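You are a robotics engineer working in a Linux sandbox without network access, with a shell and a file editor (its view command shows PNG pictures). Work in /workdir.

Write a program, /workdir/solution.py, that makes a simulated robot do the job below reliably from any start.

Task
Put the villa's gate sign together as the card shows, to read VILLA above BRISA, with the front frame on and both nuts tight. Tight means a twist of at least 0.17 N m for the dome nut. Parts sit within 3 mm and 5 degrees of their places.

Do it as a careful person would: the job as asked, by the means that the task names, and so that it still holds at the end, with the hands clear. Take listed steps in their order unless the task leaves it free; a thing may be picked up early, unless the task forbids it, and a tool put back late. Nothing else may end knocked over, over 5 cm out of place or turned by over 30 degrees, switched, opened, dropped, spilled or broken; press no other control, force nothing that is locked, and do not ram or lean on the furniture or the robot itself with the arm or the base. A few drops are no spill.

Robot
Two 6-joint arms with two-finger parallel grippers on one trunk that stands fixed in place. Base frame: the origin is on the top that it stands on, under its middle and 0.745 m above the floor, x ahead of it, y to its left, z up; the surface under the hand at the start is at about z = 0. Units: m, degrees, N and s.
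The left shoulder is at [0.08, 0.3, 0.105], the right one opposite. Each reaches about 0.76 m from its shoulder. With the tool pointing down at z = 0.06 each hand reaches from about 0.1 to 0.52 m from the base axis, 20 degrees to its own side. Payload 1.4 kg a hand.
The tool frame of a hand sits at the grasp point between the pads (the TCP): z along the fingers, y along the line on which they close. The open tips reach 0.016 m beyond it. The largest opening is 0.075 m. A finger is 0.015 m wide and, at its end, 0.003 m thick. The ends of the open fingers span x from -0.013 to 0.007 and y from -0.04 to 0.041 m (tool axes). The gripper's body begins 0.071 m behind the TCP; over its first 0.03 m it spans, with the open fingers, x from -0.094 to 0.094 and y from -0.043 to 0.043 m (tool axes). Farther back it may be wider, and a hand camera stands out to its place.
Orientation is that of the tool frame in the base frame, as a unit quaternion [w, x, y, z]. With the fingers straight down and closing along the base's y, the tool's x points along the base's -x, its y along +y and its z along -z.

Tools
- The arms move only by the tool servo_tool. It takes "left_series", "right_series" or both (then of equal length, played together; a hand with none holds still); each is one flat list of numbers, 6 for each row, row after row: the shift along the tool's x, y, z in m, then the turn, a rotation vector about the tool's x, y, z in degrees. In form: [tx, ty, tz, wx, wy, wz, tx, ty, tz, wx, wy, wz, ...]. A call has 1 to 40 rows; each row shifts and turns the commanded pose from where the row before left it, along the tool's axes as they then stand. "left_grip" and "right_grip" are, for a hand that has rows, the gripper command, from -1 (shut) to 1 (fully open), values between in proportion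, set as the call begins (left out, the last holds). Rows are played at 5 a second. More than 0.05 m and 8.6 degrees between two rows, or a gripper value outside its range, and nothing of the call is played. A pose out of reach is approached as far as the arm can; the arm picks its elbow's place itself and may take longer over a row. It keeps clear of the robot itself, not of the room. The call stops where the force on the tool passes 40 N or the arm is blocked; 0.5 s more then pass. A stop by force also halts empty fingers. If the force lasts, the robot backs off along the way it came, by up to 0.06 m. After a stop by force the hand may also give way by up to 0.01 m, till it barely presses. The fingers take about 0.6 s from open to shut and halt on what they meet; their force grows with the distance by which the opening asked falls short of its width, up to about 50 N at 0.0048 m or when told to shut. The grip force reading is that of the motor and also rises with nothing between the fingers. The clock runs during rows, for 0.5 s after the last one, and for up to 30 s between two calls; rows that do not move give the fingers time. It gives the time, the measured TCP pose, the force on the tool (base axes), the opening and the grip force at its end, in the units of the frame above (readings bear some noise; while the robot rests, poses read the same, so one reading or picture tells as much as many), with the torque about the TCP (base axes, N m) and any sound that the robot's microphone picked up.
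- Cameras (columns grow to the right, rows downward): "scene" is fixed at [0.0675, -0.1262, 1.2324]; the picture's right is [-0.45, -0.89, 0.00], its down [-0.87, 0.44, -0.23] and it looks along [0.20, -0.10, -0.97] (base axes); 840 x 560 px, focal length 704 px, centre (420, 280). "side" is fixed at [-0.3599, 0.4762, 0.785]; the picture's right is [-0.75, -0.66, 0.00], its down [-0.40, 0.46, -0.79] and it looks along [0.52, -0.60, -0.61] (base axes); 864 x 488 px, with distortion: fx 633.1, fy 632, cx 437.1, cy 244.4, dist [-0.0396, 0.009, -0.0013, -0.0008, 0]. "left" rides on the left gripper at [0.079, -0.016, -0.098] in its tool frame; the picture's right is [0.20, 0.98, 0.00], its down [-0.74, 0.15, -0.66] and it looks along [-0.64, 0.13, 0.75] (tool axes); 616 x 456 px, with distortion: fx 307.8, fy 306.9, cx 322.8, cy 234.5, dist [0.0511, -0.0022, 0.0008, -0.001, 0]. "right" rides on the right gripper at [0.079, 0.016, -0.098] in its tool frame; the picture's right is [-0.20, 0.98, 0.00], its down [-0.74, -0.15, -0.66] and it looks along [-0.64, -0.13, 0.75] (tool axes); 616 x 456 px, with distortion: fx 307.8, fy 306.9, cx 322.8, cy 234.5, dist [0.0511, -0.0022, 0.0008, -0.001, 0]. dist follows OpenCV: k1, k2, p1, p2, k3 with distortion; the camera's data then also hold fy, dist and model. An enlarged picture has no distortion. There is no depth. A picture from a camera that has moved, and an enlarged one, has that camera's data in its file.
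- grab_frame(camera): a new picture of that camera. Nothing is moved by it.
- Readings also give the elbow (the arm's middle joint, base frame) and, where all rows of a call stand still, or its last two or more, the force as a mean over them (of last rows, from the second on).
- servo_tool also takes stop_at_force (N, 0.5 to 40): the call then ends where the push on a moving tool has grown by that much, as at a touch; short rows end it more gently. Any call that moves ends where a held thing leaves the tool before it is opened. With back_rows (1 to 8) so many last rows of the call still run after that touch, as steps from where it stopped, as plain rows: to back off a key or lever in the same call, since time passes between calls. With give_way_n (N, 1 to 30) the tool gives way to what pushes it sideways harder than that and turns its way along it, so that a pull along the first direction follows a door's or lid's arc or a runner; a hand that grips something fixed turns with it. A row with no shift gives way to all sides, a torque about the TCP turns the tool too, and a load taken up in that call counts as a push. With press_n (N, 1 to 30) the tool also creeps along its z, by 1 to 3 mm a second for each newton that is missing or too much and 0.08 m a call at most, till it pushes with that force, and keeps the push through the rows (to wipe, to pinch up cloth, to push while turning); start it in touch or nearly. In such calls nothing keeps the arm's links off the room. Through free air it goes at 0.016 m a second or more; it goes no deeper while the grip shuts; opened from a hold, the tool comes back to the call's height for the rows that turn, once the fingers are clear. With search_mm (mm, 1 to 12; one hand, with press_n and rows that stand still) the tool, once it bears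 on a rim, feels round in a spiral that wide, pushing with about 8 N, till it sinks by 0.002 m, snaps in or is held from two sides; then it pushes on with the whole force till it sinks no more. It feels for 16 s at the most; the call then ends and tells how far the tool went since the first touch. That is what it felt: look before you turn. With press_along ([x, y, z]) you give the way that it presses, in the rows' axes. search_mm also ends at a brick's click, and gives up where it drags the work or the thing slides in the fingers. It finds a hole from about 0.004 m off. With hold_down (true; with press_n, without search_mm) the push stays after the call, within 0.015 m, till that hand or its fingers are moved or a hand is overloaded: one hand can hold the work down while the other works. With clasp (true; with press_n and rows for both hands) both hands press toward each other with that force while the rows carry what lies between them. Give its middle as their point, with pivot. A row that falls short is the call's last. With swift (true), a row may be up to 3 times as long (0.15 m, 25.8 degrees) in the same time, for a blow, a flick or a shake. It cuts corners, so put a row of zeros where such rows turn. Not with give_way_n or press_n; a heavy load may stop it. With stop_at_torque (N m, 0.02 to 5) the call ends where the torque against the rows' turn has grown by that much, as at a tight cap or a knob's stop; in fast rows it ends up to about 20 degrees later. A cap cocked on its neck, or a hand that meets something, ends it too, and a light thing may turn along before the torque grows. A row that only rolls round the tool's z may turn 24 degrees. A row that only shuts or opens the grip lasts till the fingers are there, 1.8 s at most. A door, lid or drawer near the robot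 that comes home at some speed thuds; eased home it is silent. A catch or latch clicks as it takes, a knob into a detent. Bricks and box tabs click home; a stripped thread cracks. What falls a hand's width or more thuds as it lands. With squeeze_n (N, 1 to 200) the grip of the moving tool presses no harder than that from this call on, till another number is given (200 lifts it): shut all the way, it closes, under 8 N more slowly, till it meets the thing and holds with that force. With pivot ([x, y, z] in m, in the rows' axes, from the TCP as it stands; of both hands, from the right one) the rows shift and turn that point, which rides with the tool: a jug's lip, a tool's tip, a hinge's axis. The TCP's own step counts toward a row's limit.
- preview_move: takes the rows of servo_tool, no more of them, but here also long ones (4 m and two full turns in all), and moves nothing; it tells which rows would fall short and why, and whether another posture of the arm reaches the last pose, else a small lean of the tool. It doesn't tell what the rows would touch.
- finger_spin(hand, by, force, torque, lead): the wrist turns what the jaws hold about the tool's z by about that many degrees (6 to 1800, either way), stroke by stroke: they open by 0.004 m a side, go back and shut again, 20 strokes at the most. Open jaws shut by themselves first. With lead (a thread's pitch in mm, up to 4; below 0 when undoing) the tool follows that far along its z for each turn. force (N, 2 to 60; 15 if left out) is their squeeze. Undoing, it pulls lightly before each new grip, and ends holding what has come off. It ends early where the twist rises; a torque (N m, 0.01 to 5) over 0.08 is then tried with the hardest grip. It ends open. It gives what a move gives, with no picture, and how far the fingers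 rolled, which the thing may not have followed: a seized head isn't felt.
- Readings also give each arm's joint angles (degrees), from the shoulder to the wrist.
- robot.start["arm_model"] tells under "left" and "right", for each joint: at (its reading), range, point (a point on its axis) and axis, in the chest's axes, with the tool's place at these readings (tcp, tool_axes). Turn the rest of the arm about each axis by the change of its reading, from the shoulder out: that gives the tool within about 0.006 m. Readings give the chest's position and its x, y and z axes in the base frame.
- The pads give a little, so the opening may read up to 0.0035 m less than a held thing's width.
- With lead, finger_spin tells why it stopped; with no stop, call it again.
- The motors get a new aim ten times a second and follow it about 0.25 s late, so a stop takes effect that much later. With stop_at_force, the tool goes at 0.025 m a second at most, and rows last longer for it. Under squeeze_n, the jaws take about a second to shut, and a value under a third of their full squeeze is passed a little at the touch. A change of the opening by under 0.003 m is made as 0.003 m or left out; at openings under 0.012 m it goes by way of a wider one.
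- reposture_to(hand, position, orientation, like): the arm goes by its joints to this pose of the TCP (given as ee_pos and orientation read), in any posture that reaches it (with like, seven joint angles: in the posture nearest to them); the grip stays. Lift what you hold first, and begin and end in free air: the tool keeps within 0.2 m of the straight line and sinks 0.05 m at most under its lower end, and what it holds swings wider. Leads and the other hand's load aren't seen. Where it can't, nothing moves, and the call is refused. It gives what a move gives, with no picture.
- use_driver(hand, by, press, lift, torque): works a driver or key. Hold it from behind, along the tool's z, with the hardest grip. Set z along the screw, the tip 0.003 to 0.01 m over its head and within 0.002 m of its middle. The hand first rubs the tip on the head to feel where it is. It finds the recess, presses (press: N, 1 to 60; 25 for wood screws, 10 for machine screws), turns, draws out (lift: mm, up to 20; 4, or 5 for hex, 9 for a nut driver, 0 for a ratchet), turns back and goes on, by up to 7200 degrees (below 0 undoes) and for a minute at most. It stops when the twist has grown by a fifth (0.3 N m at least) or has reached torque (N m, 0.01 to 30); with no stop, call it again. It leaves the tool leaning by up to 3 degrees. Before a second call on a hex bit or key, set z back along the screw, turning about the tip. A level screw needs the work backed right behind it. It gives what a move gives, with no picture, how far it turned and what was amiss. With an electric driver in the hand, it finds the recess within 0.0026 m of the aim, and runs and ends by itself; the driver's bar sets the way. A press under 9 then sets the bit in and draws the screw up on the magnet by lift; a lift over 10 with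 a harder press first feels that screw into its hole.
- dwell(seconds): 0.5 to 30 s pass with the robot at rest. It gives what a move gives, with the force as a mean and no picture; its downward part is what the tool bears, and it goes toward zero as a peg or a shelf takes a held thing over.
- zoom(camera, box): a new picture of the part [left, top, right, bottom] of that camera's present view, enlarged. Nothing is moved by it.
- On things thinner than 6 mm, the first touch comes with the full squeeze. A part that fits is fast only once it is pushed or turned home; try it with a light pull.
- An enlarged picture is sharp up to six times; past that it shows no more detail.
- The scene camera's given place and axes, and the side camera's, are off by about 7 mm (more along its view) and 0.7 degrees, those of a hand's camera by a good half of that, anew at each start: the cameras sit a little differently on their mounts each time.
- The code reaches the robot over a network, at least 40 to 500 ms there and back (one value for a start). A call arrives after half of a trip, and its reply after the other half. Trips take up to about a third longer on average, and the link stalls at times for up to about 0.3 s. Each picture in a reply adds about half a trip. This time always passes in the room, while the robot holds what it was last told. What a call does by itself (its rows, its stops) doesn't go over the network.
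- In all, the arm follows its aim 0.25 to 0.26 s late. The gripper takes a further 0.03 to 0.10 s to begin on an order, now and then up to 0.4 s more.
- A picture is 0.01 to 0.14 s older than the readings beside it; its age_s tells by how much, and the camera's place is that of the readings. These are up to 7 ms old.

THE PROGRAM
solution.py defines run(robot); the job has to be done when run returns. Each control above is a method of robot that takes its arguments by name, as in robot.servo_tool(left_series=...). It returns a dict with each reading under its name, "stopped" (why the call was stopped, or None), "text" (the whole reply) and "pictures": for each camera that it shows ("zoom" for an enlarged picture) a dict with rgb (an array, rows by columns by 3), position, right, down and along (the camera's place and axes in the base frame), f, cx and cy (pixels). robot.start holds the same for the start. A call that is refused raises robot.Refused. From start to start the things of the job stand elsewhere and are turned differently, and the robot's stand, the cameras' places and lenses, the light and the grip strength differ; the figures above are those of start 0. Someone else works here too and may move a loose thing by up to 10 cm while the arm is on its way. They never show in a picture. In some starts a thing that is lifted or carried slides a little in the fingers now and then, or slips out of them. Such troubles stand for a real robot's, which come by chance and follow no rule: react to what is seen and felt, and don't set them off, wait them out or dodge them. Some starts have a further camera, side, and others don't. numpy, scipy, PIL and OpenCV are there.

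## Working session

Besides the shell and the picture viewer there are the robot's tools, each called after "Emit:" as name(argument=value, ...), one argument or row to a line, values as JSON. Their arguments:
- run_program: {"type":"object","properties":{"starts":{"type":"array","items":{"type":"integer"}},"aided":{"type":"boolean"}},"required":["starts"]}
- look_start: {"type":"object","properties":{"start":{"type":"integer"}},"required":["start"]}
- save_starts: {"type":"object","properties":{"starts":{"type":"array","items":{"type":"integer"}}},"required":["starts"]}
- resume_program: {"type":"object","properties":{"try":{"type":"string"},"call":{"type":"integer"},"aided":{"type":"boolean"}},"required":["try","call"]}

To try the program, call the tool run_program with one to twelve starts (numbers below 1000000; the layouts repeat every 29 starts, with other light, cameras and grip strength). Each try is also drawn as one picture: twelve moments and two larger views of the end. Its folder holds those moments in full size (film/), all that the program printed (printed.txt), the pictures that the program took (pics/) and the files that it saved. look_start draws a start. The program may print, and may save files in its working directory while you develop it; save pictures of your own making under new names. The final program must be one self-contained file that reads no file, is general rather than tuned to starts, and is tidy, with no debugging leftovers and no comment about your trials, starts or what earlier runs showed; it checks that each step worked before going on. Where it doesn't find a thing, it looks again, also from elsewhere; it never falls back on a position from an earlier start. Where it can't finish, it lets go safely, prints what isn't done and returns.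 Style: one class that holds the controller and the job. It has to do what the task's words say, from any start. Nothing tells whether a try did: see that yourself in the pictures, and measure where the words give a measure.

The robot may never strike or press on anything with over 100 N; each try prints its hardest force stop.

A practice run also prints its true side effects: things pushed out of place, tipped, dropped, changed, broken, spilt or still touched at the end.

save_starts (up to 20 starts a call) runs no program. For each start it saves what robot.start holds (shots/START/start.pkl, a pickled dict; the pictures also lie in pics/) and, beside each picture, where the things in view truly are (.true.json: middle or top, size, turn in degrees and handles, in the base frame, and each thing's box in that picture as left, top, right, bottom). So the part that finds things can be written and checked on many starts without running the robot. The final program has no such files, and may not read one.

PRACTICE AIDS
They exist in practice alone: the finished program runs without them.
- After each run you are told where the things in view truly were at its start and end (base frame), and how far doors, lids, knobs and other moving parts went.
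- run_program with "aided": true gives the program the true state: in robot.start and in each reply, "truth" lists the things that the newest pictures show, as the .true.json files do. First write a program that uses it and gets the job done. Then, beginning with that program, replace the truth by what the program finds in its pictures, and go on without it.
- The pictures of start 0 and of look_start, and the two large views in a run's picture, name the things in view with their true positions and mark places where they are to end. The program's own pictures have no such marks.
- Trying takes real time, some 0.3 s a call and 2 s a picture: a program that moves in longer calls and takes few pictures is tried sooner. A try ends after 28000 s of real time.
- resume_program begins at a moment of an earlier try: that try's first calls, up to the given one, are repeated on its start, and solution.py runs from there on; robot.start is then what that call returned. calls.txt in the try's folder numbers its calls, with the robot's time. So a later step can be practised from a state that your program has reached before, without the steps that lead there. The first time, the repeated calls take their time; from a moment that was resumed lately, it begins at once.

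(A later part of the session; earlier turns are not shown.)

```bash
cd /workdir && sed -n 1,480p parts/d_class.py
```

```text
# ---------------------------------------------------------------- the controller

# Doubt about an arm before it has seen anything: joint zeros, place of its base, place of its fingertips.
ARM_DOUBT = np.r_[np.full(6, 1.5 * DEG), 14, 14, 4, 0.8 * DEG, 0.8 * DEG, DEG, 1, 1, 1]
# Every joint ends a move coming from the side of RUN_UP, so that friction and backlash always leave the same lag.
RUN_UP = np.array([1.2, -1.2, -1.6, 2.4, 1.2, 1.2]) * DEG
FRICTION = np.sign(RUN_UP) * 0.25 * DEG
LIFTING = np.array([False, True, True, True, False, False])
PARKED = np.array([142, 15, 72, 82, 90, 0]) * DEG
RAISED = np.array([0, 0, 90, 85, 90, 0]) * DEG
LOOKOUTS = [(swing, -100) for swing in (100, 55, 10, -35, -70)] + [(swing, 90) for swing in (-65, -25, 15, 55, 95)]
UNITS = np.array([1000, 1000, 1000, DEG, DEG, DEG])


class GateSign:
    """A step that goes wrong raises RuntimeError; the job then lets go, surveys the table and carries on."""

    def __init__(self, robot):
        self.robot, self.reading = robot, dict(robot.start)
        self.lens = dict(robot.start["pictures"])
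        self.mount = {hand: inverse(self.read_pose(hand)) @ camera_pose(self.lens[hand]) for hand in SIDE}
        self.errors = {hand: np.zeros(len(ARM_DOUBT)) for hand in SIDE}
        self.doubt = {hand: np.diag(ARM_DOUBT ** 2) for hand in SIDE}
        self.aim = {hand: self.joints(hand) for hand in SIDE}
        self.lag = {hand: np.zeros(6) for hand in SIDE}
        self.calibrated, self.oriented, self.parked = set(), set(), set()
        self.fixtures = robot_heights()
        self.scenery = np.full_like(self.fixtures, np.nan)
        self.sign, self.rest, self.loose, self.held = None, None, [], None
        self.sign_found, self.frame_lifted = False, False
        self.tiles, self.frame, self.nuts = {}, None, {}
        self.ground, self.avoided, self.surveys = [], [], 0

    # ---- readings and the model of each arm

    def call(self, tool, **arguments):
        reply = getattr(self.robot, tool)(**arguments)
        self.reading.update(reply)
        self.count = getattr(self, "count", 0) + 1  #D
        self.odd(reply)  #D
        return reply

    def read_pose(self, hand):
        w, x, y, z = self.reading[hand + "_orientation"]
        return pose(Rotation.from_quat([x, y, z, w]).as_matrix(), np.multiply(self.reading[hand + "_ee_pos"], 1000))

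    def joints(self, hand):
        q = solve(hand, self.read_pose(hand))
        if np.isnan(q).any():
            q = np.delete(self.reading[hand + "_joint angles"], 2) * DEG
            if hand == "left":
                q = q * (-1, 1, 1, 1, -1, -1) + (0, 0, 0, 0, np.pi, 0)
        return q

    def opening(self, hand):
        return self.reading[hand + "_grip_width"] * 1000

    def true_pose(self, hand, q, errors=None):
        e = self.errors[hand] if errors is None else errors
        base = arm_base(hand) @ to_pose(e[..., 6:12]) @ inverse(arm_base(hand))
        return base @ forward(hand, q + e[..., :6]) @ pose(p=e[..., 12:])

    def joints_for(self, hand, T):
        e = self.errors[hand]
        base = arm_base(hand) @ inverse(to_pose(e[6:12])) @ inverse(arm_base(hand))
        return solve(hand, base @ T @ pose(p=-e[12:])) - e[:6]

    def tool(self, hand):
        return self.true_pose(hand, self.joints(hand))

    def learn(self, hand, seen, mapped):
        """Corrects the arm's model by how a flat-lying part is seen against where the survey has it."""
        q, steps = self.joints(hand), np.diag(ARM_DOUBT) * 1e-3
        relative = inverse(self.tool(hand)) @ seen
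        miss = to_vector(inverse(mapped) @ self.true_pose(hand, q, self.errors[hand] + np.vstack([0 * ARM_DOUBT, steps])) @ relative)
        J = (miss[1:] - miss[0]).T / np.diag(steps)
        noise = np.diag(np.array([4, 4, 0.6, 0.35 * DEG, 0.35 * DEG, DEG]) ** 2)
        for rows in ([2, 3, 4], [0, 1, 5]):
            H, P = J[rows], self.doubt[hand]
            spread = np.linalg.inv(H @ P @ H.T + noise[np.ix_(rows, rows)])
            if miss[0, rows] @ spread @ miss[0, rows] > 25:
                break
            gain = P @ H.T @ spread
            change = -gain @ miss[0, rows]
            self.errors[hand], self.doubt[hand] = self.errors[hand] + change, P - gain @ H @ P
            miss[0] += J @ change
        return self.tool(hand) @ relative

    # ---- moving

    def rows(self, hand, path):
        poses = forward(hand, np.vstack([self.aim[hand], path]))
        return to_vector(inverse(poses[:-1]) @ poses[1:]) / UNITS

    def play(self, hand, path, **options):
        """Leads the arm's command from where it is through joint postures. Tells whether a torque stop ended it."""
        rows = self.rows(hand, np.vstack([path, path[-1]]))
        self.parked.discard(hand)
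        for chunk in np.array_split(rows, (len(rows) + 39) // 40):
            reply = self.call("servo_tool", **{hand + "_series": chunk.ravel().tolist()}, **options)
            stopped = reply["stopped"] or next((key for key in reply if "out of reach" in key), None)
            if stopped:
                self.aim[hand] = self.joints(hand)
                if "stop_at_torque" in options and "torque" in stopped:
                    return True
                raise RuntimeError(f"the {hand} arm was stopped: {stopped}")
        self.aim[hand] = path[-1]
        return False

    def allowed(self, hand, stations, then=np.zeros((0, 6))):
        """Whether the robot would go through stations and on to further postures without coming too near itself."""
        path = self.densify(hand, [self.aim[hand], *stations], 12)
        path = np.vstack([path[np.unique(np.linspace(0, len(path) - 1, 39 - len(then)).round().astype(int))], then])
        if np.isnan(path).any():
            return False
        reply = self.call("preview_move", **{hand + "_series": self.rows(hand, path).ravel().tolist()})
        return not any("fall short" in key for key in reply)

    def densify(self, hand, stations, step):
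        """Postures along straight joint paths after the first station, at most step mm apart, slow at both ends."""
        fine = np.vstack([np.linspace(a, b, 40) for a, b in zip(stations, stations[1:])])
        poses = forward(hand, fine)
        moves = to_vector(inverse(poses[:-1]) @ poses[1:])
        sizes = np.maximum(np.linalg.norm(moves[:, :3], axis=1), np.linalg.norm(moves[:, 3:], axis=1) * step / (7 * DEG))
        length = np.r_[0, np.cumsum(sizes + 1e-9)]
        count = int(length[-1] / step) + 1
        paces = np.ones(count) if count < 3 else np.r_[0.35, 0.7, np.ones(count - 1), 0.7, 0.35]
        marks = np.cumsum(paces) / paces.sum() * length[-1]
        return np.stack([np.interp(marks, length, column) for column in fine.T], 1)

    def posture(self, hand, T):
        q = self.joints_for(hand, T)
        if leeway(q) < 0.5 * DEG:
            raise RuntimeError(f"a pose is out of the {hand} arm's reach")
        return q

    def arrive(self, hand, stations, step, trust, **options):
        """Goes through stations to a last one, by way of the run-up, and notes how far the joints stay behind."""
        goal = stations[-1]
        start = np.clip(goal + RUN_UP, JOINT_LOW, JOINT_HIGH)
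        path = self.densify(hand, [self.aim[hand], *stations[:-1], start], step)
        self.play(hand, np.vstack([path, goal + np.outer((1, 0.6, 0.25, 0), start - goal)]), **options)
        self.trace(f"lag {np.round((goal - self.joints(hand)) / DEG, 2)} was {np.round(self.lag[hand] / DEG, 2)}")  #D
        change = np.clip(goal - self.joints(hand) - self.lag[hand], -1.5 * DEG, 1.5 * DEG)
        self.lag[hand] = np.clip(self.lag[hand] + trust * change, -3.5 * DEG, 3.5 * DEG)

    def steer(self, hand, target):
        """A short move through free air to a true tool pose."""
        self.arrive(hand, [self.posture(hand, target) + self.lag[hand]], 12, 0.5)

    def sink(self, hand, target):
        """Goes straight down to a true tool pose, or until something holds the soft arm up. Returns the height left."""
        goal = self.posture(hand, target)
        reverses = (goal - self.joints(hand)) * RUN_UP > 0
        goal = np.where(LIFTING, goal + self.lag[hand] + 2 * FRICTION * reverses, self.aim[hand] + FRICTION)
        self.play(hand, self.densify(hand, [np.where(LIFTING, self.aim[hand], goal), goal], 4))
        self.trace(f"sunk to {v6(inverse(target) @ self.tool(hand))}")  #D
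        return self.height_over(hand, target)

    def nudge(self, hand, *shifts):
        """Shifts the command by each of a few small offsets from where it is now."""
        change = [self.posture(hand, pose(p=offset) @ self.tool(hand)) - self.joints(hand) for offset in shifts]
        self.play(hand, self.aim[hand] + np.array(change))

    def tip_height(self, hand):
        return apply(self.tool(hand), [(0, 0, TIP)])[0, 2]

    def height_over(self, hand, target):
        return self.tip_height(hand) - apply(target, [(0, 0, TIP)])[0, 2]

    def miss(self, hand, target, lever):
        """How far the fingertips, or what they hold at a lever's length, are from a target. Height counts for less."""
        here, there = self.tool(hand) @ shift(z=TIP), target @ shift(z=TIP)
        tilt_x, tilt_y, yaw = to_vector(here @ inverse(there))[3:]
        x, y, z = here[:3, 3] - there[:3, 3]
        return max(np.hypot(x, y), abs(z) / 2.5, lever * abs(yaw), lever * np.hypot(tilt_x, tilt_y) / 2)

    def grip(self, hand, opening, rows=3, squeeze=200):
        self.call("servo_tool", **{hand + "_series": [0.0] * 6 * rows, hand + "_grip": float(opening / 37.5 - 1)}, squeeze_n=squeeze)

    def room(self, hand, q, heights, points):
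        """The least spare height under the hand and the forearm in each posture."""
        _, fore, wrist, _ = links(hand, q + self.errors[hand][:6])
        arm = np.concatenate([apply(fore, FOREARM_BODY), apply(wrist, WRIST_BODY)], -2)
        return np.minimum(headroom(heights, apply(self.true_pose(hand, q), points), HAND_MARGIN), headroom(heights, arm, 10))

    def routes(self, hand, goal, opening=None):
        """A few routes to a posture, as lists of stations: first the lowest that keep the hand and its load clear."""
        heights, now = self.heights([self.held], 12), self.joints(hand)
        points = hand_points(max(self.opening(hand), opening or 0), self.opening(hand))
        routes = []
        for rises in sorted(((a, b) for a in (0, 0.15, 0.35, 0.65, 1) for b in (0, 0.15, 0.35, 0.65, 1)), key=sum):
            stations = [q + rise * (RAISED - q) * (0, 1, 1, 1, 1, 0) for q, rise in zip((now, goal + RUN_UP), rises)] + [goal]
            path = self.densify(hand, [now] + stations, 8)
            spare = self.room(hand, path, heights, points)
            if self.held:
                load = apply(self.true_pose(hand, path) @ self.held["hold"], UNDERSIDE[self.held["kind"]])
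                spare = np.minimum(spare, headroom(heights, load))
            routes.append((np.maximum(12 - spare, 0).sum(), stations))
        routes.sort(key=lambda route: route[0])
        self.trace(f"routes {hand} {np.round(goal / DEG)} worst {routes[0][0]:.0f}")  #D
        return [stations for cost, stations in routes[:6] if cost <= 1.5 * routes[0][0] + 20]

    def travel(self, hand, goal, opening=None):
        routes = self.routes(hand, goal, opening)
        route = next((route for route in routes if self.allowed(hand, route)), routes[0])
        self.arrive(hand, route, 24 if self.held else 36, 1, **({} if opening is None else {hand + "_grip": float(opening / 37.5 - 1)}))

    def park(self, hand):
        if hand not in self.parked:
            self.travel(hand, PARKED * (SIDE[hand], 1, 1, 1, 1, 1), 75)
            self.parked.add(hand)

    def swing(self, hand, degrees, roll=0):
        """Holds the hand high up, turned to its own side."""
        self.travel(hand, RAISED + np.array([degrees, 0, 0, 0, 0, roll]) * SIDE[hand] * DEG, 75)

    def take_turn(self, hand):
        for other in SIDE:
            if other != hand:
                self.park(other)

    @staticmethod
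    def above(T, height):
        """A tool pose lifted straight up at first, and then along the tool's axis."""
        return shift(z=min(height, 18)) @ T @ shift(z=-max(height - 18, 0))

    def rise(self, hand, lift=HOVER):
        """Lifts the hand off its work, as far as it reaches."""
        goals = self.joints_for(hand, np.array([self.above(self.tool(hand), height) for height in np.linspace(0, lift, 6)]))
        goals = goals[np.logical_and.accumulate(leeway(goals) > 0)]
        if len(goals) > 1:
            offset = np.where(LIFTING, self.lag[hand] + 2 * FRICTION, self.aim[hand] - self.joints(hand))
            self.play(hand, np.vstack([goals[0], self.densify(hand, list(goals), 10)]) + offset)

    # ---- looking

    def eye(self, camera):
        return self.tool(camera) @ self.mount[camera] if camera in SIDE else camera_pose(self.lens[camera])

    def look(self, camera, centre=None, radius=None):
        """An undistorted picture of a camera's whole field, or enlarged round a point."""
        lens = self.lens[camera]
        size = np.array(lens["rgb"].shape[1::-1], float)
        middle, half = size / 2, size / 2
        if centre is not None:
            uv, depth = project({**lens, "pose": self.eye(camera)}, [centre])
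            half = size / 2 * np.clip(radius * lens["f"] / depth[0] / (size[1] / 2), 0.15, 1)
            middle = np.clip(uv[0], half, size - half)
        picture = self.call("zoom", camera=camera, box=np.round(np.r_[middle - half, middle + half]).astype(int).tolist())
        view = make_view(picture["pictures"]["zoom"], self.eye(camera))
        if camera in SIDE and camera in self.calibrated:
            hide(view, [apply(self.tool(camera), block) for block in hand_blocks(self.opening(camera))])
        return view

    def calibrate(self, hand):
        """Finds where the hand's camera really sits, from the outline of its open fingers."""
        view = self.look(hand, apply(self.tool(hand), [(0, 0, -5)])[0], 58)
        view["pose"] = self.mount[hand]
        model = partial(finger_edges, opening=self.opening(hand))
        T, share, count = locate(view, model, np.eye(4), 12, (5, 5, 5, 0.3, 0.3, 0.3))
        self.note(f"fingers {hand} {v6(T)} {share:.2f} {count}", view, [(model, T)])  #D
        if share > 0.8 and count > 60:
            self.mount[hand] = inverse(T) @ self.mount[hand]
            self.calibrated.add(hand)

    def model(self, part):
        if part["kind"] == "toppled nut":
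            return partial(nut_edges, tilt=part["tilt"])
        return EDGES.get(part["kind"], self.sign_model)

    @staticmethod
    def slack(kind, aside, up, tilt, yaw):
        """How far a fit may leave its guess. A nut is too small and too round to tell its own height and tilt."""
        if kind in NUTS:
            up, tilt, yaw = 0.15, 0.01, 0.01 if kind == "nut" else yaw
        return aside, aside, up, tilt, tilt, yaw

    def identify(self, camera, look, guess):
        """Takes a close look at a likely place. Returns the part that lies there, if any."""
        near, kind = camera in SIDE, look.split()[0]
        view = self.look(camera, guess[:3, 3], RADIUS[kind] + 25)
        again = spot(view, look, guess[2, 3], np.repeat(guess[:2, 3], 2) + (-16, 16, -16, 16))
        model, slack = self.model({"kind": kind}), self.slack(kind, 6, 15, 3 if near else 0.5, 6)
        T, share, count = max((locate(view, model, start, 6, slack) for start in [guess] + [T for _, T in again[:1]]),
                              key=lambda result: result[2])
        tilt = 0
        if kind == "nut":
            *other, tilt, hole = locate_toppled(view, T)
            self.trace(f"upright {share:.2f} {count} toppled {other[1]:.2f} {other[2]} tilt {tilt / DEG:.0f} hole {hole:.2f}")  #D
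            if tilt > 70 * DEG and other[1] * other[2] > share * count * (0.7 if hole > 0.45 else 1.3 if tilt < 105 * DEG else 2):
                kind, (T, share, count) = "toppled nut", other
                model = self.model({"kind": kind, "tilt": tilt})  #D
        letter, lead, likeness = read_letter(view, T) if kind == "tile" else (None, 1, 1)
        self.note(f"seen {look} {letter} {v6(T)} share {share:.2f} {count} letter {likeness:.2f} {lead:.2f}", view, [(model, T)])  #D
        if share < 0.4 or count < 25 or likeness < 0.55 or lead < 0.05:
            return None
        eye, z = view["pose"][:3, 3], guess[2, 3]
        if kind != "sign" and look != "frame on rest":
            z = height_at(self.things(self.loose), apply(T, UNDERSIDE[kind] * 0.8)).max()
        T[:3, 3] = eye + (T[:3, 3] - eye) * (eye[2] - z) / (eye[2] - T[2, 3])
        T = level(T, z)
        return {"kind": kind, "letter": letter, "tilt": tilt, "pose": T, "mapped": None if near or kind in NUTS or z > guess[2, 3] else T}

    def missing(self):
        """What has still to be found: kinds of parts, and letters for the tiles."""
        wanted = Counter(letter for row, word in enumerate(WORDS) for i, letter in enumerate(word) if (row, i) not in self.tiles)
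        wanted.update(sign=not self.sign_found, frame=self.frame is None, nut=2 - len(self.nuts))
        return wanted - Counter(part["letter"] or part["kind"].split()[-1] for part in self.loose)

    def guesses(self, view, look):
        """Places in a view that are worth a closer look for a part."""
        kind = look.split()[0]
        if look.endswith("on sign"):
            if kind == "frame":
                return [self.sign["pose"] @ shift(z=BOSS_TOP)] * self.frame_lifted
            places = spot(view, look, 9, np.repeat(self.sign["pose"][:2, 3], 2) + (-125, 125, -125, 125))
        elif kind == "frame" and self.frame_lifted != (look == "frame"):
            return []
        else:
            places = spot(view, look, REST_TOP * (look == "frame on rest"), (-80, 680, -780, 780))
        known = [self.sign["pose"]] if kind == "sign" and self.sign else []
        return known + [T for likeness, T in places[:16 if kind == "tile" else 5] if likeness > 0.34]

    def search(self, camera):
        """Adds what a camera shows to the map and to the list of parts."""
        view = self.look(camera)
        for look in LOOKS:
            kind = look.split()[0]

            def wanted():
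                return any(key == kind or (kind == "tile" and len(key) == 1) for key in self.missing())

            for guess in self.guesses(view, look) if wanted() and (self.sign or kind == "sign") else []:
                taken = [part["pose"] for part in self.loose if part["kind"].endswith(kind)]
                taken += [self.sign["pose"] @ T for T in self.tiles.values() if kind == "tile"]
                taken += [self.sign["pose"] @ shift(STUD_X * end) for end in self.nuts if kind == "nut"]
                taken += [self.sign["pose"]] if kind == "frame" and look != "frame on sign" else []
                if not wanted() or any(gap(guess, T) < (45 if camera in SIDE else 9) for T in taken):
                    continue
                part = self.identify(camera, look, guess)
                if part and kind == "sign":
                    self.sign, self.sign_found = {**part, "mapped": part["pose"]}, True
                elif part and (part["letter"] or kind) in self.missing() and all(gap(part["pose"], T) > 9 for T in taken):
                    self.loose.append(part)
                    self.ground.append(part["pose"][:2, 3])
                    self.rest = part["pose"] if look == "frame on rest" else self.rest
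        frames = [part["pose"] for part in self.loose if part["kind"] == "frame"]
        chart = scenery(view, self.sign and self.sign["pose"], frames + [self.rest] * (self.rest is not None))
        self.scenery = np.where(np.isnan(self.scenery), chart, self.scenery)

    def survey(self):
        """Finds the sign and the loose parts afresh, looking on from other places as long as something is missing."""
        for hand in SIDE:
            self.park(hand)
            if hand not in self.calibrated:
                self.calibrate(hand)
        self.loose, self.sign_found = [], False
        if self.sign:
            self.sign["pose"] = self.sign["mapped"]
        self.search("scene")
        for degrees in (75, 30):
            if self.missing() or len(self.calibrated) < 2:
                for hand in SIDE:
                    self.swing(hand, degrees)
                    if hand not in self.calibrated:
                        self.calibrate(hand)
                self.search("scene")
        self.surveys += 1
        for hand, (degrees, roll) in product(SIDE, LOOKOUTS):
            if self.missing():
                self.take_turn(hand)
                if self.sign_found and hand not in self.oriented:
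                    self.get_bearings(hand)
                self.swing(hand, degrees + 12 * (self.surveys % 3), roll)
                self.search(hand)
        self.note(f"survey: missing {dict(self.missing())}", chart=True)  #D
        if not self.sign_found:
            raise RuntimeError("the sign is not found")

    def surroundings(self):
        """A map of how high the robot, the pots and the card stand. What no camera has shown counts as high as a pot."""
        return np.maximum(self.fixtures, np.nan_to_num(self.scenery, nan=POT_TOP))

    def things(self, without):
        """A map of how high the things of the job stand, leaving out some loose parts."""
        heights = np.zeros_like(self.fixtures)
        for part in self.loose:
            if not any(part is other for other in without):
                for shape in SHAPES[part["kind"]]:
                    top = apply(part["pose"], prism(shape, 0, HEIGHT[part["kind"]]))[:, 2].max()
                    paint(heights, part["pose"], shape, max(top, HEIGHT[part["kind"]]), 0)
        if self.rest is not None:
            paint(heights, self.rest, rectangle(-61, 61, -78, 78), REST_TOP, 0)
        if self.sign:
            T = level(self.sign["pose"])
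            for shape in SIGN_SHAPES:
                paint(heights, T, shape, PLATE_TOP, 0)
            for end in (1, -1):
                paint(heights, T, disc(STUD_X * end, 0, 13 if end in self.nuts else 4), STUD_TOP + 15 * (end in self.nuts), 0)
            for tile in self.tiles.values():
                paint(heights, T @ tile, TILE_SHAPE * 0.94, PLATE_TOP + TILE_TOP, 0)
            for shape in FRAME_SHAPES if self.frame is not None else []:
                paint(heights, T, shape, NUT_SEAT, 0)
        return heights

    def heights(self, without=(), margin=2):
        kernel = cv2.getStructuringElement(cv2.MORPH_ELLIPSE, (2 * margin // CELL | 1,) * 2)
        return np.maximum(cv2.dilate(np.maximum(self.things(without), self.fixtures), kernel), self.surroundings())

    def sight(self, hand, part, radius, view=None):
        """Renews a part's pose, in the frame of this arm's model, from its own camera."""
        kind = part["kind"]
        view = view or self.look(hand, part["pose"][:3, 3], RADIUS[kind] + radius + 4)
        model = self.model(part)
        angle = 5 if radius > 8 else 0.5
        up, tilt = (1.2, 0.5) if kind == "sign" and radius < 30 else (radius, angle)
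        T, share, count = locate(view, model, part["pose"], radius, self.slack(kind, radius, up, tilt, angle))
        self.note(f"sight {kind} moved {v6(inverse(part['pose']) @ T)} {share:.2f} {count}", view, [(model, T)])  #D
        if share < 0.45 or count < 20 or (kind == "tile" and radius > 8 and read_letter(view, T)[0] != part["letter"]):
            raise RuntimeError(f"the {kind} is not where it was")
        if radius > 8 and part["mapped"] is not None:
            T = self.learn(hand, T, part["mapped"])
        part["pose"] = T

    def sign_model(self, eye):
        """The edges of the sign with what has been put on it."""
        edges = [sign_edges(eye, self.frame is not None)]
        points, along, colour = tile_edges(eye)
        inner = np.flatnonzero((np.abs(points[:, 0]) < 14) & (np.abs(points[:, 1]) < 26))[::2]
        edges += [(apply(T, points[inner]), along[inner] @ T[:3, :3].T, colour[inner]) for T in self.tiles.values()]
        return merged(edges)

    def hover(self, hand, goal, height, tolerance, look, lever=30):
        """Comes to rest over a goal, again and again until a look shows the hand to be close enough."""
        for attempt in range(8):
            self.steer(hand, self.above(goal(), height))
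            look()
            self.trace(f"hover {height}: miss {self.miss(hand, self.above(goal(), height), lever):.2f} {v6(inverse(self.above(goal(), height) @ shift(z=TIP)) @ self.tool(hand) @ shift(z=TIP))}")  #D
            if self.miss(hand, self.above(goal(), height), lever) < tolerance * (1 + attempt / 6):
                return
        raise RuntimeError("the hand does not settle over its goal")

    # ---- planning

    def effort(self, hand, poses, grasps, heights, fingers, spare):
        """What it costs to use each grasp (columns) on a part at each pose (rows); infinite where it cannot be done."""
        tools = poses[:, None] @ np.array([grasp["tool"] for grasp in grasps])
        points = np.array([grasp[fingers] for grasp in grasps])
        cost = np.zeros(tools.shape[:2])
        for height in (HOVER, 0, 18, 32):
            rows, columns = np.nonzero(np.isfinite(cost))
            q = self.joints_for(hand, self.above(tools[rows, columns], height))
            free = leeway(q) / DEG
            fine = free > spare
            fine[fine] = self.room(hand, q[fine], heights, points[columns[fine]]) > -0.5
            strain = 12 / np.maximum(free, 1) + np.maximum(q[:, 2] / DEG - 136, 0)
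            cost[rows, columns] = np.where(fine, np.maximum(cost[rows, columns], strain), np.inf)
        for other, T, penalty in self.avoided:
            if other == hand:
                cost[(np.abs(tools - T)[..., :3, :3].max((-1, -2)) < 0.1) & (gap(tools, T) < 10)] += penalty
        return cost

    def penalty(self, hand, T):
        """What it costs that the robot may refuse to come so near itself as a tool pose needs."""
        route = self.routes(hand, self.posture(hand, self.above(T, HOVER)))[0]
        for margin, cost in ((7, 0), (2, 10)):
            postures = self.joints_for(hand, np.array([pose(p=offset) @ self.above(T, height) for height in (15, 0)
                                                       for offset in box((-margin, margin), (-margin, margin))]))
            if self.allowed(hand, route, np.vstack([route[-1] + RUN_UP, postures[:4] + RUN_UP, postures])):
                return cost
        return np.inf

    def plan(self, part, goals, heights, extra):
        """The best next move of a part: (cost, hand, grasp, pose, whether that pose is a goal or only on the way)."""
        grasps, moves, picks, ends = GRASPS[part["kind"]], [], {}, {}
        own = np.array([grasp["cost"] for grasp in grasps])
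        for hand in SIDE:
```

```bash
cd /workdir && sed -n 481,970p parts/d_class.py
```

```text
            picks[hand] = own + self.effort(hand, part["pose"][None], grasps, heights, "points", 4)[0]
            end = self.effort(hand, goals, grasps, heights, "closed", 4) + [0 if grasp["mounts"] else np.inf for grasp in grasps]
            ends[hand] = own + end.min(0) + extra[hand]
            i = (picks[hand] + ends[hand]).argmin()
            moves.append((picks[hand][i] + ends[hand][i], hand, grasps[i], goals[end[:, i].argmin()], True))
        return min(moves, key=lambda move: move[0]), picks, ends

    def detour(self, part, goals, heights, picks, ends):
        """The best move of a part to a pose on the table from which its goal is easier to reach."""
        grasps, stages, moves = GRASPS[part["kind"]], self.stages(part, heights), [(np.inf,)]

        def best_few(costs, count):
            return [i for i in np.argsort(costs)[:count] if np.isfinite(costs[i]) and len(stages)]

        onward = 40 + np.maximum(*(gap(stages, arm_base(hand)) for hand in SIDE)) / 30
        for hand in SIDE:
            chosen = best_few(ends[hand], 4)
            if chosen:
                cost = 2 * self.effort(hand, stages, [grasps[i] for i in chosen], heights, "points", 12)
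                onward = np.minimum(onward, (cost + [ends[hand][i] + grasps[i]["cost"] for i in chosen]).min(1))
        onward += 6 + (gap(stages, part["pose"]) + gap(stages, goals[0])) / 250
        for hand in SIDE:
            for i in best_few(picks[hand], 4):
                cost = picks[hand][i] + self.effort(hand, stages, [grasps[i]], heights, "points", 8)[:, 0] + onward
                moves.append((cost.min(), hand, grasps[i], stages[cost.argmin()], False))
        return min(moves, key=lambda move: move[0])

    def stages(self, part, heights):
        """Poses on the bare table, among the robot and the parts, where a part can be set down for a new grasp."""
        clear = cv2.distanceTransform((heights == 0).astype(np.uint8), cv2.DIST_L2, 5) * CELL
        hull = cv2.convexHull(np.float32([T[:2, 3] for T in (self.sign["pose"], *map(arm_base, SIDE))] + self.ground))
        spots = plane_grid(90, 540, -620, 620, 30).reshape(-1, 3)
        spots = spots[(height_at(clear, spots) > RADIUS[part["kind"]] + 22) & (np.hypot(*spots.T[:2]) > 200)]
        spots = [p for p in spots if cv2.pointPolygonTest(hull, p[:2].tolist(), False) > 0
                 and all(gap(pose(p=p), arm_base(hand)) > 190 for hand in SIDE)]
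        return np.array([flat(x, y, yaw * DEG) for x, y, _ in spots for yaw in range(0, 360, 30)]).reshape(-1, 4, 4)

    # ---- handling

    def get_bearings(self, hand):
        """Looks at a few parts from well above, so that the arm's model is good before the hand goes low."""
        self.oriented.add(hand)
        heights, seen = self.heights(margin=40), []
        for part in sorted([self.sign] + self.loose, key=lambda part: abs(gap(part["pose"], arm_base(hand)) - 300)):
            if len(seen) == 3 or part["mapped"] is None or any(gap(part["pose"], T) < 130 for T in seen):
                continue
            tools = flat(*part["pose"][:2, 3], np.arange(0, 360, 20) * DEG, 85) @ DOWN
            q = self.joints_for(hand, tools)
            fine = (leeway(q) > 5 * DEG) & (self.room(hand, np.nan_to_num(q), heights, hand_points(75, 75)) > 25)
            if fine.any():
                self.travel(hand, q[fine][np.abs(q[fine, 5] - (len(seen) - 1) * 50 * DEG).argmin()], 75)
                self.sight(hand, part, 45)
                seen.append(part["pose"])
        for part in [self.sign] + self.loose:
            if part["mapped"] is not None:
                part["pose"] = part["mapped"]

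    def pick(self, hand, part, grasp):
        def goal():
            return part["pose"] @ grasp["tool"]

        self.travel(hand, self.posture(hand, self.above(goal(), HOVER)), grasp["opening"])
        self.sight(hand, part, 25)
        part["mapped"] = None
        for attempt in range(4):
            self.hover(hand, goal, 15, 1.2, lambda: self.sight(hand, part, 5))
            if abs(self.sink(hand, goal())) < 1.6 + 0.3 * attempt:
                break
        else:
            raise RuntimeError(f"the fingers do not get down to the {part['kind']}")
        self.grip(hand, 0, 4)
        part.update(hand=hand, width=self.opening(hand), grasp=grasp, hold=inverse(grasp["tool"]))
        _v = self.look(hand, part["pose"][:3, 3], RADIUS[part["kind"]] + 8); _r = locate(_v, self.model(part), part["pose"], 3, (3,) * 6)  #D
        self.note(f"grip moved it {v6(inverse(part['pose']) @ _r[0])} {_r[1]:.2f}; planned {v6(inverse(self.tool(hand) @ part['hold']) @ _r[0])}", _v, [(self.model(part), _r[0])])  #D
        self.note(f"gripped {self.opening(hand):.1f} force {self.reading[hand + '_finger_force']}")  #D
        if not grasp["width"] - 4.5 < part["width"] < grasp["width"] + 1.5:
            self.grip(hand, grasp["opening"])
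            raise RuntimeError(f"the fingers did not close on the {part['kind']}")
        self.held = part
        self.frame_lifted |= part["kind"] == "frame"
        self.rise(hand)
        self.check_hold(hand, self.look(hand, (self.tool(hand) @ part["hold"])[:3, 3], RADIUS[part["kind"]] + 8), 5)

    def check_hold(self, hand, view, radius):
        """Measures how the held part sits in the fingers, then masks it in the view."""
        part, tool = self.held, self.tool(hand)
        kind, model = part["kind"], self.model(part)
        if self.opening(hand) < part["width"] - 3:
            self.held = None
            raise RuntimeError(f"the {kind} has slipped out of the fingers")
        slack = self.slack(kind, *[radius / 2] * 4)
        same = fit(view, model, tool @ part["hold"], slack, (0.6, 0.6))
        T, share, count = locate(view, model, tool @ part["hold"], radius, slack)
        if count < 1.05 * same[2]:
            T, share, count = same
        if share < 0.6 and kind not in NUTS:
            T, share, count = max([(T, share, count)] + [
                locate(view, model, tool @ shift(z=12) @ turn(1, angle * DEG) @ shift(z=-12) @ part["hold"], 10, (5,) * 6)
                for angle in (0, 8, -8, 16, -16, 28, -28)], key=lambda result: result[2])
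        self.note(f"hold {kind} changed {v6(inverse(tool @ part['hold']) @ T)} {share:.2f} {count}", view, [(model, T)])  #D
        if share < 0.4:
            raise RuntimeError(f"the {kind} is not seen in the fingers")
        part["hold"] = inverse(tool) @ T
        slid = to_vector(part["grasp"]["tool"] @ part["hold"])
        if np.linalg.norm(slid[3:]) > 12 * DEG or abs(slid[2]) > 3.5 + 4 * (kind == "frame") or np.hypot(*slid[:2]) > 12:
            raise RuntimeError(f"the {kind} has slid in the fingers")
        hide(view, [apply(T, prism(shape + np.sign(shape - shape.mean(0)), 0, HEIGHT[kind])) for shape in SHAPES[kind]])

    def release(self, hand, extra):
        part, self.held = self.held, None
        part["pose"] = self.tool(hand) @ part["hold"]
        self.grip(hand, min(part["width"] + extra, 75))
        self.rise(hand)

    def set_down(self, hand, T):
        """Puts the held part on the bare table."""
        part = self.held
        goal = T @ inverse(part["hold"])
        self.travel(hand, self.posture(hand, self.above(goal, HOVER)))
        self.steer(hand, self.above(goal, 28))
        if self.sink(hand, shift(z=-2) @ goal) > 6.5:
            paint(self.scenery, T, disc(0, 0, RADIUS[part["kind"]]), STUD_TOP, 0)
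            raise RuntimeError("something lies where the table was bare")
        self.release(hand, 12)
        if tilt_of(T) > DEG:
            return self.survey()
        part["pose"] = level(part["pose"])
        self.sight(hand, part, 12)
        part["pose"] = level(part["pose"])

    def put_aside(self, hand):
        """Puts the held part on the nearest free place that its present hold allows."""
        part = self.held
        self.rise(hand, max(HOVER + 15 - self.tip_height(hand), 0))
        heights = self.heights([part])
        stages = self.stages(part, heights)
        grasp = {"tool": inverse(part["hold"]), "points": hand_points(part["width"] + 12, part["width"])}
        if len(stages):
            cost = self.effort(hand, stages, [grasp], heights + 3 * np.sign(heights) - 3, "points", 6)[:, 0]
            cost += np.abs(gap(stages, self.sign["pose"]) - 270) / 15 + gap(stages, self.tool(hand)) / 100
            if np.isfinite(cost).any():
                self.set_down(hand, stages[cost.argmin()])

    def watch(self, hand, radius):
        """One picture that renews both the hold on the carried part and the pose of the sign."""
        view = self.look(hand)
        self.check_hold(hand, view, 3)
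        self.sight(hand, self.sign, radius, view)

    def carry(self, hand, place, height=HOVER):
        """Brings the held part over a place on the sign."""
        self.sign["pose"] = self.sign["mapped"]
        self.travel(hand, self.posture(hand, self.above(self.tool_for(place), height)))
        self.watch(hand, 25)

    def on_sign(self, hand):
        """Where the held part is in the sign's frame."""
        return inverse(self.sign["pose"]) @ self.tool(hand) @ self.held["hold"]

    def tips_over_load(self):
        """How high the fingertips are over the underside of what they hold."""
        return apply(inverse(self.held["hold"]), box((-5.6, 5.6), (0,), (TIP + 0.6,)))[:, 2].min()

    def tool_for(self, place):
        return self.sign["pose"] @ place @ inverse(self.held["hold"])

    # ---- the three steps of the job

    @staticmethod
    def slot_pose(slot, x=None):
        row, i = slot
        return shift((i - 2) * PITCH if x is None else x, ROW_Y * (1 - 2 * row), PLATE_TOP)

    def open_slots(self):
        """Rows are filled from an end, so that all their play is left for the last tile."""
        slots = []
        for row in (0, 1):
            empty = [i for i in range(5) if (row, i) not in self.tiles]
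            slots += [(row, i) for i in sorted({empty[0], empty[-1]})] if empty else []
        return slots

    def slot_cost(self, slot):
        """Starting a row from its second end is a last resort, as its last tile then goes between two others."""
        row, i = slot
        laid = [k for r, k in self.tiles if r == row]
        return 12 * (bool(laid) and i - 1 not in laid and i + 1 not in laid)

    def lay_tile(self, hand, slot, place):
        """Lowers the held tile into its row a little clear of its neighbour and then slides it up against that."""
        row, i = slot
        part = self.held
        low = max([T[0, 3] + 30 for (r, k), T in self.tiles.items() if r == row and k < i], default=15 - TRAY_END)
        high = min([T[0, 3] - 30 for (r, k), T in self.tiles.items() if r == row and k > i], default=TRAY_END - 15)
        left, right = (k in (-1, 5) or (row, k) in self.tiles for k in (i - 1, i + 1))
        if left and right:
            entries = (low + high) / 2 + np.array([0.4, 1.2, -0.4, 1.8, -1]) * (1 if i > 2 else -1)
        else:
            entries = low + np.array([3, 5, 7]) if left else high - np.array([3, 5, 7])
        place = self.slot_pose(slot, entries[0])
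        self.note(f"slot {slot} low {low:.2f} high {high:.2f}")  #D
        self.carry(hand, place)
        self.hover(hand, lambda: self.tool_for(place), 24, 3, lambda: self.watch(hand, 4))
        for entry in entries:
            place = self.slot_pose(slot, entry)
            self.hover(hand, lambda: self.tool_for(place), 12, 0.6 if left and right else 0.8, lambda: self.watch(hand, 4))
            lift = max(WALL_TOP - PLATE_TOP - self.tips_over_load(), 0)
            if self.sink(hand, self.tool_for(shift(z=lift) @ place)) < 1.8:
                break
        else:
            raise RuntimeError("the tile does not go down into its row")
        push = 0 if left == right else low - entry - 6 if left else high - entry + 6
        self.nudge(hand, *[self.sign["pose"][:3, :3] @ (push * aside / 3, 0, -down)
                           for aside, down in ((1, 0), (2, 0), (3, 1), (3, 2.5), (2, 2.5))])
        self.watch(hand, 4)  #D
        self.note(f"before release {v6(inverse(place) @ self.on_sign(hand))} lift {lift:.1f}")  #D
        self.release(hand, 6)
        self.check_tile(hand, part, slot)

    def check_tile(self, hand, part, slot):
        view = self.look(hand)
        self.sight(hand, self.sign, 6, view)
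        for other, guess in [(slot, self.slot_pose(slot))] + [item for item in self.tiles.items() if item[0][0] == slot[0]]:
            T, share, count = locate(view, laid_tile_edges, self.sign["pose"] @ guess, 4, (3, 3, 1.5, 2, 0.7, 3))
            T = inverse(self.sign["pose"]) @ T
            off = to_vector(inverse(self.slot_pose(other)) @ T)
            self.note(f"tile {other} off {off / (1, 1, 1, DEG, DEG, DEG)} {share:.2f} {count}", view if other == slot else None, [(laid_tile_edges, self.sign["pose"] @ T)])  #D
            seen = share > 0.5 and count > 40
            if seen and (np.abs(off) < (3.2, 1.5, 1.6, 2.8 * DEG, 4 * DEG, 3 * DEG)).all():
                self.tiles[other] = level(T, PLATE_TOP)
            elif seen or other == slot:
                self.tiles.pop(other, None)
                raise RuntimeError("a tile does not lie flat in its place")
        self.loose = [other for other in self.loose if other is not part]

    def fit_frame(self, hand, _, place):
        """Lowers the held frame until both its eyes are well down the studs, lets it go and checks that it lies flat."""
        part = self.held
        self.carry(hand, place)
        self.hover(hand, lambda: self.tool_for(place), 30, 3, lambda: self.watch(hand, 4), STUD_X)
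        for _ in range(4):
            self.hover(hand, lambda: self.tool_for(place), 17, 0.7, lambda: self.watch(hand, 4), STUD_X)
            self.sink(hand, self.tool_for(shift(z=max(-self.tips_over_load(), 0)) @ place))
            self.watch(hand, 4)
            self.note(f"frame at {v6(inverse(place) @ self.on_sign(hand))}")  #D
            if apply(self.on_sign(hand), box((-STUD_X, STUD_X), (0,)))[:, 2].max() < BOSS_TOP + 8:
                break
            self.rise(hand, 12)
        else:
            raise RuntimeError("the frame does not go over the studs")
        self.release(hand, 10)
        view = self.look(hand)
        self.frame = place
        self.sight(hand, self.sign, 6, view)
        T, share, count = locate(view, frame_edges, self.sign["pose"] @ place, 4, (2, 2, 4, 3, 3, 2))
        off = to_vector(inverse(self.sign["pose"] @ place) @ T)
        self.note(f"frame off {off / (1, 1, 1, DEG, DEG, DEG)} {share:.2f} {count}", view, [(frame_edges, T)])  #D
        if share < 0.3 or (np.abs(off) > (2, 2, 2, 2 * DEG, 1.5 * DEG, 1.5 * DEG)).any():
            self.frame = None
            raise RuntimeError("the frame does not lie flat on the sign")
        self.loose = [other for other in self.loose if other is not part]

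    def wrench(self, end, yaw, z):
        """Tool poses with the fingertips round a stud at a height."""
        return self.sign["pose"] @ flat(STUD_X * end, 0, yaw, z) @ DOWN @ shift(z=-TIP)

    def stroke(self, hand, end):
        """The widest clockwise arc about a stud that a hand can follow, as a list of turns."""
        yaws = np.arange(0, -720, -7) * DEG
        q = self.joints_for(hand, self.wrench(end, yaws, NUT_SEAT + 8))
        fine = leeway(q) > 12 * DEG
        fine[fine] = self.room(hand, q[fine], self.surroundings(), hand_points(44, 25)) > 6
        return max(np.split(yaws, np.flatnonzero(~fine)), key=len)[1:]

    def twist(self, hand, end, angles, **options):
        """Turns the hand about a stud through angles, following the thread. Tells whether a torque stop ended it."""
        axis = self.sign["pose"] @ shift(STUD_X * end)
        path = self.joints_for(hand, axis @ flat(0, 0, angles, angles / (2 * np.pi)) @ inverse(axis) @ self.tool(hand))
        path = path[np.logical_and.accumulate(leeway(path) > DEG)]
        return len(path) > 0 and self.play(hand, path + self.aim[hand] - self.joints(hand), **options)

    def start_nut(self, hand, end, _):
        """Sets the held nut on its stud and gives it a first turn."""
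        part, yaws = self.held, self.stroke(hand, end)
        place = flat(STUD_X * end, 0, yaws[0] - yaw_of(inverse(part["hold"]) @ DOWN), STUD_TOP)
        self.carry(hand, place)
        self.hover(hand, lambda: self.tool_for(place), 16, 3, lambda: self.watch(hand, 4), 12)
        for _ in range(4):
            self.hover(hand, lambda: self.tool_for(place), 4, 0.5, lambda: self.watch(hand, 4), 12)
            if self.sink(hand, self.tool_for(shift(z=-5.5) @ place)) < 4.3:
                break
            self.rise(hand, 6)
        else:
            raise RuntimeError("the nut does not go onto its stud")
        self.held, self.nuts[end] = None, False
        self.loose = [other for other in self.loose if other is not part]
        self.twist(hand, end, yaws[1:] - yaws[0], stop_at_torque=0.15)
        self.grip(hand, 44)
        self.wind(hand, end)

    def nut_height(self, hand, end, guess):
        """Measures how high the nut sits on its stud."""
        view = self.look(hand, apply(self.sign["pose"], [(STUD_X * end, 0, guess + 9)])[0], 26)
        T, share, count = locate(view, nut_edges, self.sign["pose"] @ shift(STUD_X * end, 0, guess), 4, (0.4, 0.4, 3, 0.01, 0.01, 0.01))
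        x, y, z = (inverse(self.sign["pose"]) @ T)[:3, 3]
        self.note(f"nut at {x:.2f} {y:.2f} {z:.2f} {share:.2f} {count} sign {v6(self.sign['pose'])[[0, 1, 5]]}", view, [(nut_edges, T)])  #D
        if share < 0.4 or np.hypot(x - STUD_X * end, y) > 3:
            del self.nuts[end]
            raise RuntimeError("the nut is not on its stud")
        return z

    def wind(self, hand, end):
        """Winds a nut down its stud stroke by stroke, with open fingers on each way back, and pulls it tight."""
        yaws, heights, idle, stopped = self.stroke(hand, end), [STUD_TOP - 2.5], [0.05], False
        for _ in range(8 + round(2200 * DEG / np.ptp(yaws))):
            def goal():
                return self.wrench(end, yaws[0], heights[-1] + 4)

            def look():
                self.sight(hand, self.sign, 5)

            back = self.joints_for(hand, self.wrench(end, yaws[::-2], heights[-1] + 12))
            back = back[back[:, 5] < self.joints(hand)[5]]
            self.arrive(hand, list(back + self.lag[hand]) + [self.posture(hand, goal()) + self.lag[hand]], 12, 1)
            look()
            heights.append(self.nut_height(hand, end, heights[-1] - 0.5))
            if self.miss(hand, goal(), 12) > 1.2:
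                self.hover(hand, goal, 0, 1.2, look, 12)
            seated = heights[-1] < NUT_SEAT + 2.5 and (stopped or heights[-1] > heights[-2] - 0.12)
            self.grip(hand, 0, 6, 200 if seated else 15)
            if seated:
                self.nuts[end] = self.tighten(hand, end, np.clip(np.median(idle), 0, 0.25))
            else:
                stopped = self.twist(hand, end, yaws[1:] - yaws[0], stop_at_torque=0.15)
                idle += [] if stopped else [self.torque(hand)]
                self.trace(f"stroke stopped {stopped} J6 {self.joints(hand)[5] / DEG:.0f} t6 {self.torque(hand):.2f} M {self.reading[hand + '_wrist_torque']} F {self.reading[hand + '_force']} w {self.opening(hand):.1f}")  #D
            self.grip(hand, 44)
            if self.nuts[end]:
                return self.rise(hand)
        raise RuntimeError("the nut does not get tight")

    def torque(self, hand):
        """The twist about the wrist's last axis, where the friction of the other joints does not enter."""
        wrist = self.read_pose(hand) @ inverse(FLANGE)
        lever = (self.read_pose(hand) - wrist)[:3, 3] / 1000
        return -(self.reading[hand + "_wrist_torque"] + np.cross(lever, self.reading[hand + "_force"])) @ wrist[:3, 0]

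    def tighten(self, hand, end, friction):
        """Turns in small steps until the twist is well over what is asked, or the sign itself begins to turn."""
        before, twists = yaw_of(self.sign["pose"]), [0]
        for _ in range(30):
            self.twist(hand, end, np.array([-2, -2]) * DEG)
            twists.append(self.torque(hand) - friction)
            self.trace(f"tighten J6 {self.joints(hand)[5] / DEG:.1f} t6 {self.torque(hand):.2f} - {friction:.2f} M {self.reading[hand + '_wrist_torque']} F {self.reading[hand + '_force']} sign {v6(self.sign['pose'])[[0, 1, 5]]}")  #D
            if np.mean(twists[-2:]) > TIGHT:
                return True
            if twists[-1] > 0.2:
                self.sight(hand, self.sign, 5)
                if np.sin(before - yaw_of(self.sign["pose"])) > 2 * DEG:
                    return True
        return False

    def resume_nut(self, end):
        """Comes back to a nut that is on its stud but not yet tight."""
        hand = max(SIDE, key=lambda hand: len(self.stroke(hand, end)))
        self.take_turn(hand)
        self.travel(hand, self.posture(hand, self.wrench(end, self.stroke(hand, end)[0], STUD_TOP + HOVER)), 44)
        self.sight(hand, self.sign, 25)
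        self.wind(hand, end)

    # ---- the order of work

    def jobs(self):
        """What may be mounted next: (part, its places on the sign, the step, the step's argument, extra cost by hand)."""
        if len(self.tiles) < 10:
            return [(part, [self.slot_pose(slot)], self.lay_tile, slot, dict.fromkeys(SIDE, self.slot_cost(slot)))
                    for slot in self.open_slots() for part in self.loose if part["letter"] == WORDS[slot[0]][slot[1]]]
        if self.frame is None:
            return [(part, flat(0, 0, np.array([0, np.pi]), BOSS_TOP), self.fit_frame, None, dict.fromkeys(SIDE, 0))
                    for part in self.loose if part["kind"] == "frame"]
        for part in self.loose:
            if part["kind"] == "toppled nut":
                angle = 60 * DEG if part["tilt"] < 105 * DEG else min(part["tilt"] - 90 * DEG, 86 * DEG)
                tipped = self.stages(part, self.heights([part]))[::7] @ shift(z=BELLY) @ turn(1, -angle) @ shift(z=-BELLY)
                return [(part, inverse(self.sign["pose"]) @ tipped, None, None, dict.fromkeys(SIDE, 0))]
        strokes = {(hand, end): len(self.stroke(hand, end)) for hand in SIDE for end in (1, -1)}
        return [(part, flat(STUD_X * end, 0, np.arange(0, 360, 15) * DEG, STUD_TOP), self.start_nut, end,
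                 {hand: 300 / strokes[hand, end] - 10 if strokes[hand, end] > 9 else np.inf for hand in SIDE})
                for part in self.loose if part["kind"] == "nut" for end in (1, -1) if end not in self.nuts]

    def stray(self, part):
        """Whether a loose part lies on the sign, where it is in the way."""
        x, y, _ = (inverse(self.sign["pose"]) @ part["pose"])[:3, 3]
        return abs(x) < 100 + 15 * (part["kind"] != "frame") and abs(y) < 72 and part["pose"][2, 3] > 2

    def next_move(self):
        """The cheapest move that the present step of the job allows, with the way to finish it."""
        sign = self.sign["pose"] = self.sign["mapped"]
        moves, detours = [], []
        strays = [(part, [np.eye(4)], None, None, dict.fromkeys(SIDE, np.inf)) for part in self.loose
                  if self.stray(part) and part["kind"] != "frame"]
        for part, places, finish, where, extra in strays or self.jobs():
            goals, heights = sign @ np.array(places), self.heights([part])
            move, picks, ends = self.plan(part, goals, heights, extra)
            moves.append((move, part, finish, where))
            detours.append((min(cost.min() for cost in picks.values()), (part, goals, heights, picks, ends), finish, where))
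        for least, problem, finish, where in sorted(detours, key=lambda item: item[0]):
            if least + 11 < min(move[0] for move, *_ in moves):
                moves.append((self.detour(*problem), problem[0], finish, where))
        best = min(moves, key=lambda item: item[0][0], default=[[np.inf]])
        if not np.isfinite(best[0][0]):
            raise RuntimeError("not found: " + ", ".join(self.missing()) if self.missing() else "no part is within reach")
        return best

    def advance(self):
        self.sign["pose"] = self.sign["mapped"]
        for end, tight in self.nuts.items():
            if not tight:
                return self.resume_nut(end)
        (cost, hand, grasp, target, final), part, finish, where = self.next_move()
        self.note(f"== {part['kind']} {part['letter']} at {np.round(v6(part['pose'])[[0, 1, 2, 5]])} {hand} cost {cost:.1f} grasp {grasp['width']} {grasp['cost']:.1f} to {where if final and finish != self.fit_frame else np.round(v6(target)[[0, 1, 5]])}", loud=True)  #D
        self.take_turn(hand)
        if hand not in self.oriented:
            return self.get_bearings(hand)
        tool = part["pose"] @ grasp["tool"]
        if not any(other == hand and np.allclose(tool, T) for other, T, _ in self.avoided):
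            self.avoided.append((hand, tool, self.penalty(hand, tool)))
            if self.avoided[-1][2]:
                self.trace(f"penalty {self.avoided[-1][2]}")  #D
                return
        self.avoided.append((hand, tool, 25))
        self.pick(hand, part, grasp)
        self.avoided[-1] = hand, target @ grasp["tool"], 8
        if final and finish:
            finish(hand, where, inverse(self.sign["mapped"]) @ target)
        else:
            self.set_down(hand, target)
        self.avoided.pop()

    def let_go(self):
        """Sets down whatever is held and lifts both hands clear."""
        troubles = RuntimeError, self.robot.Refused
        for _ in range(3):
            with suppress(*troubles):
                if self.held:
                    self.put_aside(self.held["hand"])
        if self.held:
            hand = self.held["hand"]
            with suppress(*troubles):
                load = apply(self.tool(hand) @ self.held["hold"], UNDERSIDE[self.held["kind"]])
                self.sink(hand, shift(z=-max(headroom(self.heights([self.held]), load), 0)) @ self.tool(hand))
            with suppress(*troubles):
                self.release(hand, 12)
        for hand in SIDE:
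            with suppress(*troubles):
                if self.tip_height(hand) < HOVER:
                    if self.reading[hand + "_finger_force"] > 5:
                        self.grip(hand, min(self.opening(hand) + 12, 75))
                    self.rise(hand)

    def undone(self):
        tiles, tight = len(self.tiles), sum(self.nuts.values())
        return ([f"{10 - tiles} tiles"] * (tiles < 10) + ["the frame"] * (self.frame is None)
                + [f"{2 - tight} nuts"] * (tight < 2))

    def run(self):
        """Works on until the job is done, or until many moves and setbacks have brought no headway."""
        best, idle, surveyed = 0, 0, False
        while self.undone() and idle < 60:
            try:
                self.advance() if surveyed else self.survey()
                idle, surveyed = idle + 1, True
            except (RuntimeError, self.robot.Refused) as trouble:
                print("Setback:", trouble)
                self.note(f"SETBACK {trouble}")  #D
                idle, surveyed = idle + 5, False
                self.let_go()
            mounted = len(self.tiles) + (self.frame is not None) + len(self.nuts) + sum(self.nuts.values())
            if mounted > best:
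                best, idle = mounted, 0
        for hand in SIDE:
            with suppress(RuntimeError, self.robot.Refused):
                self.park(hand)
        print("Not done: " + ", ".join(self.undone()) if self.undone() else "The sign is together and both nuts are tight.")


def run(robot):
    GateSign(robot).run()
```

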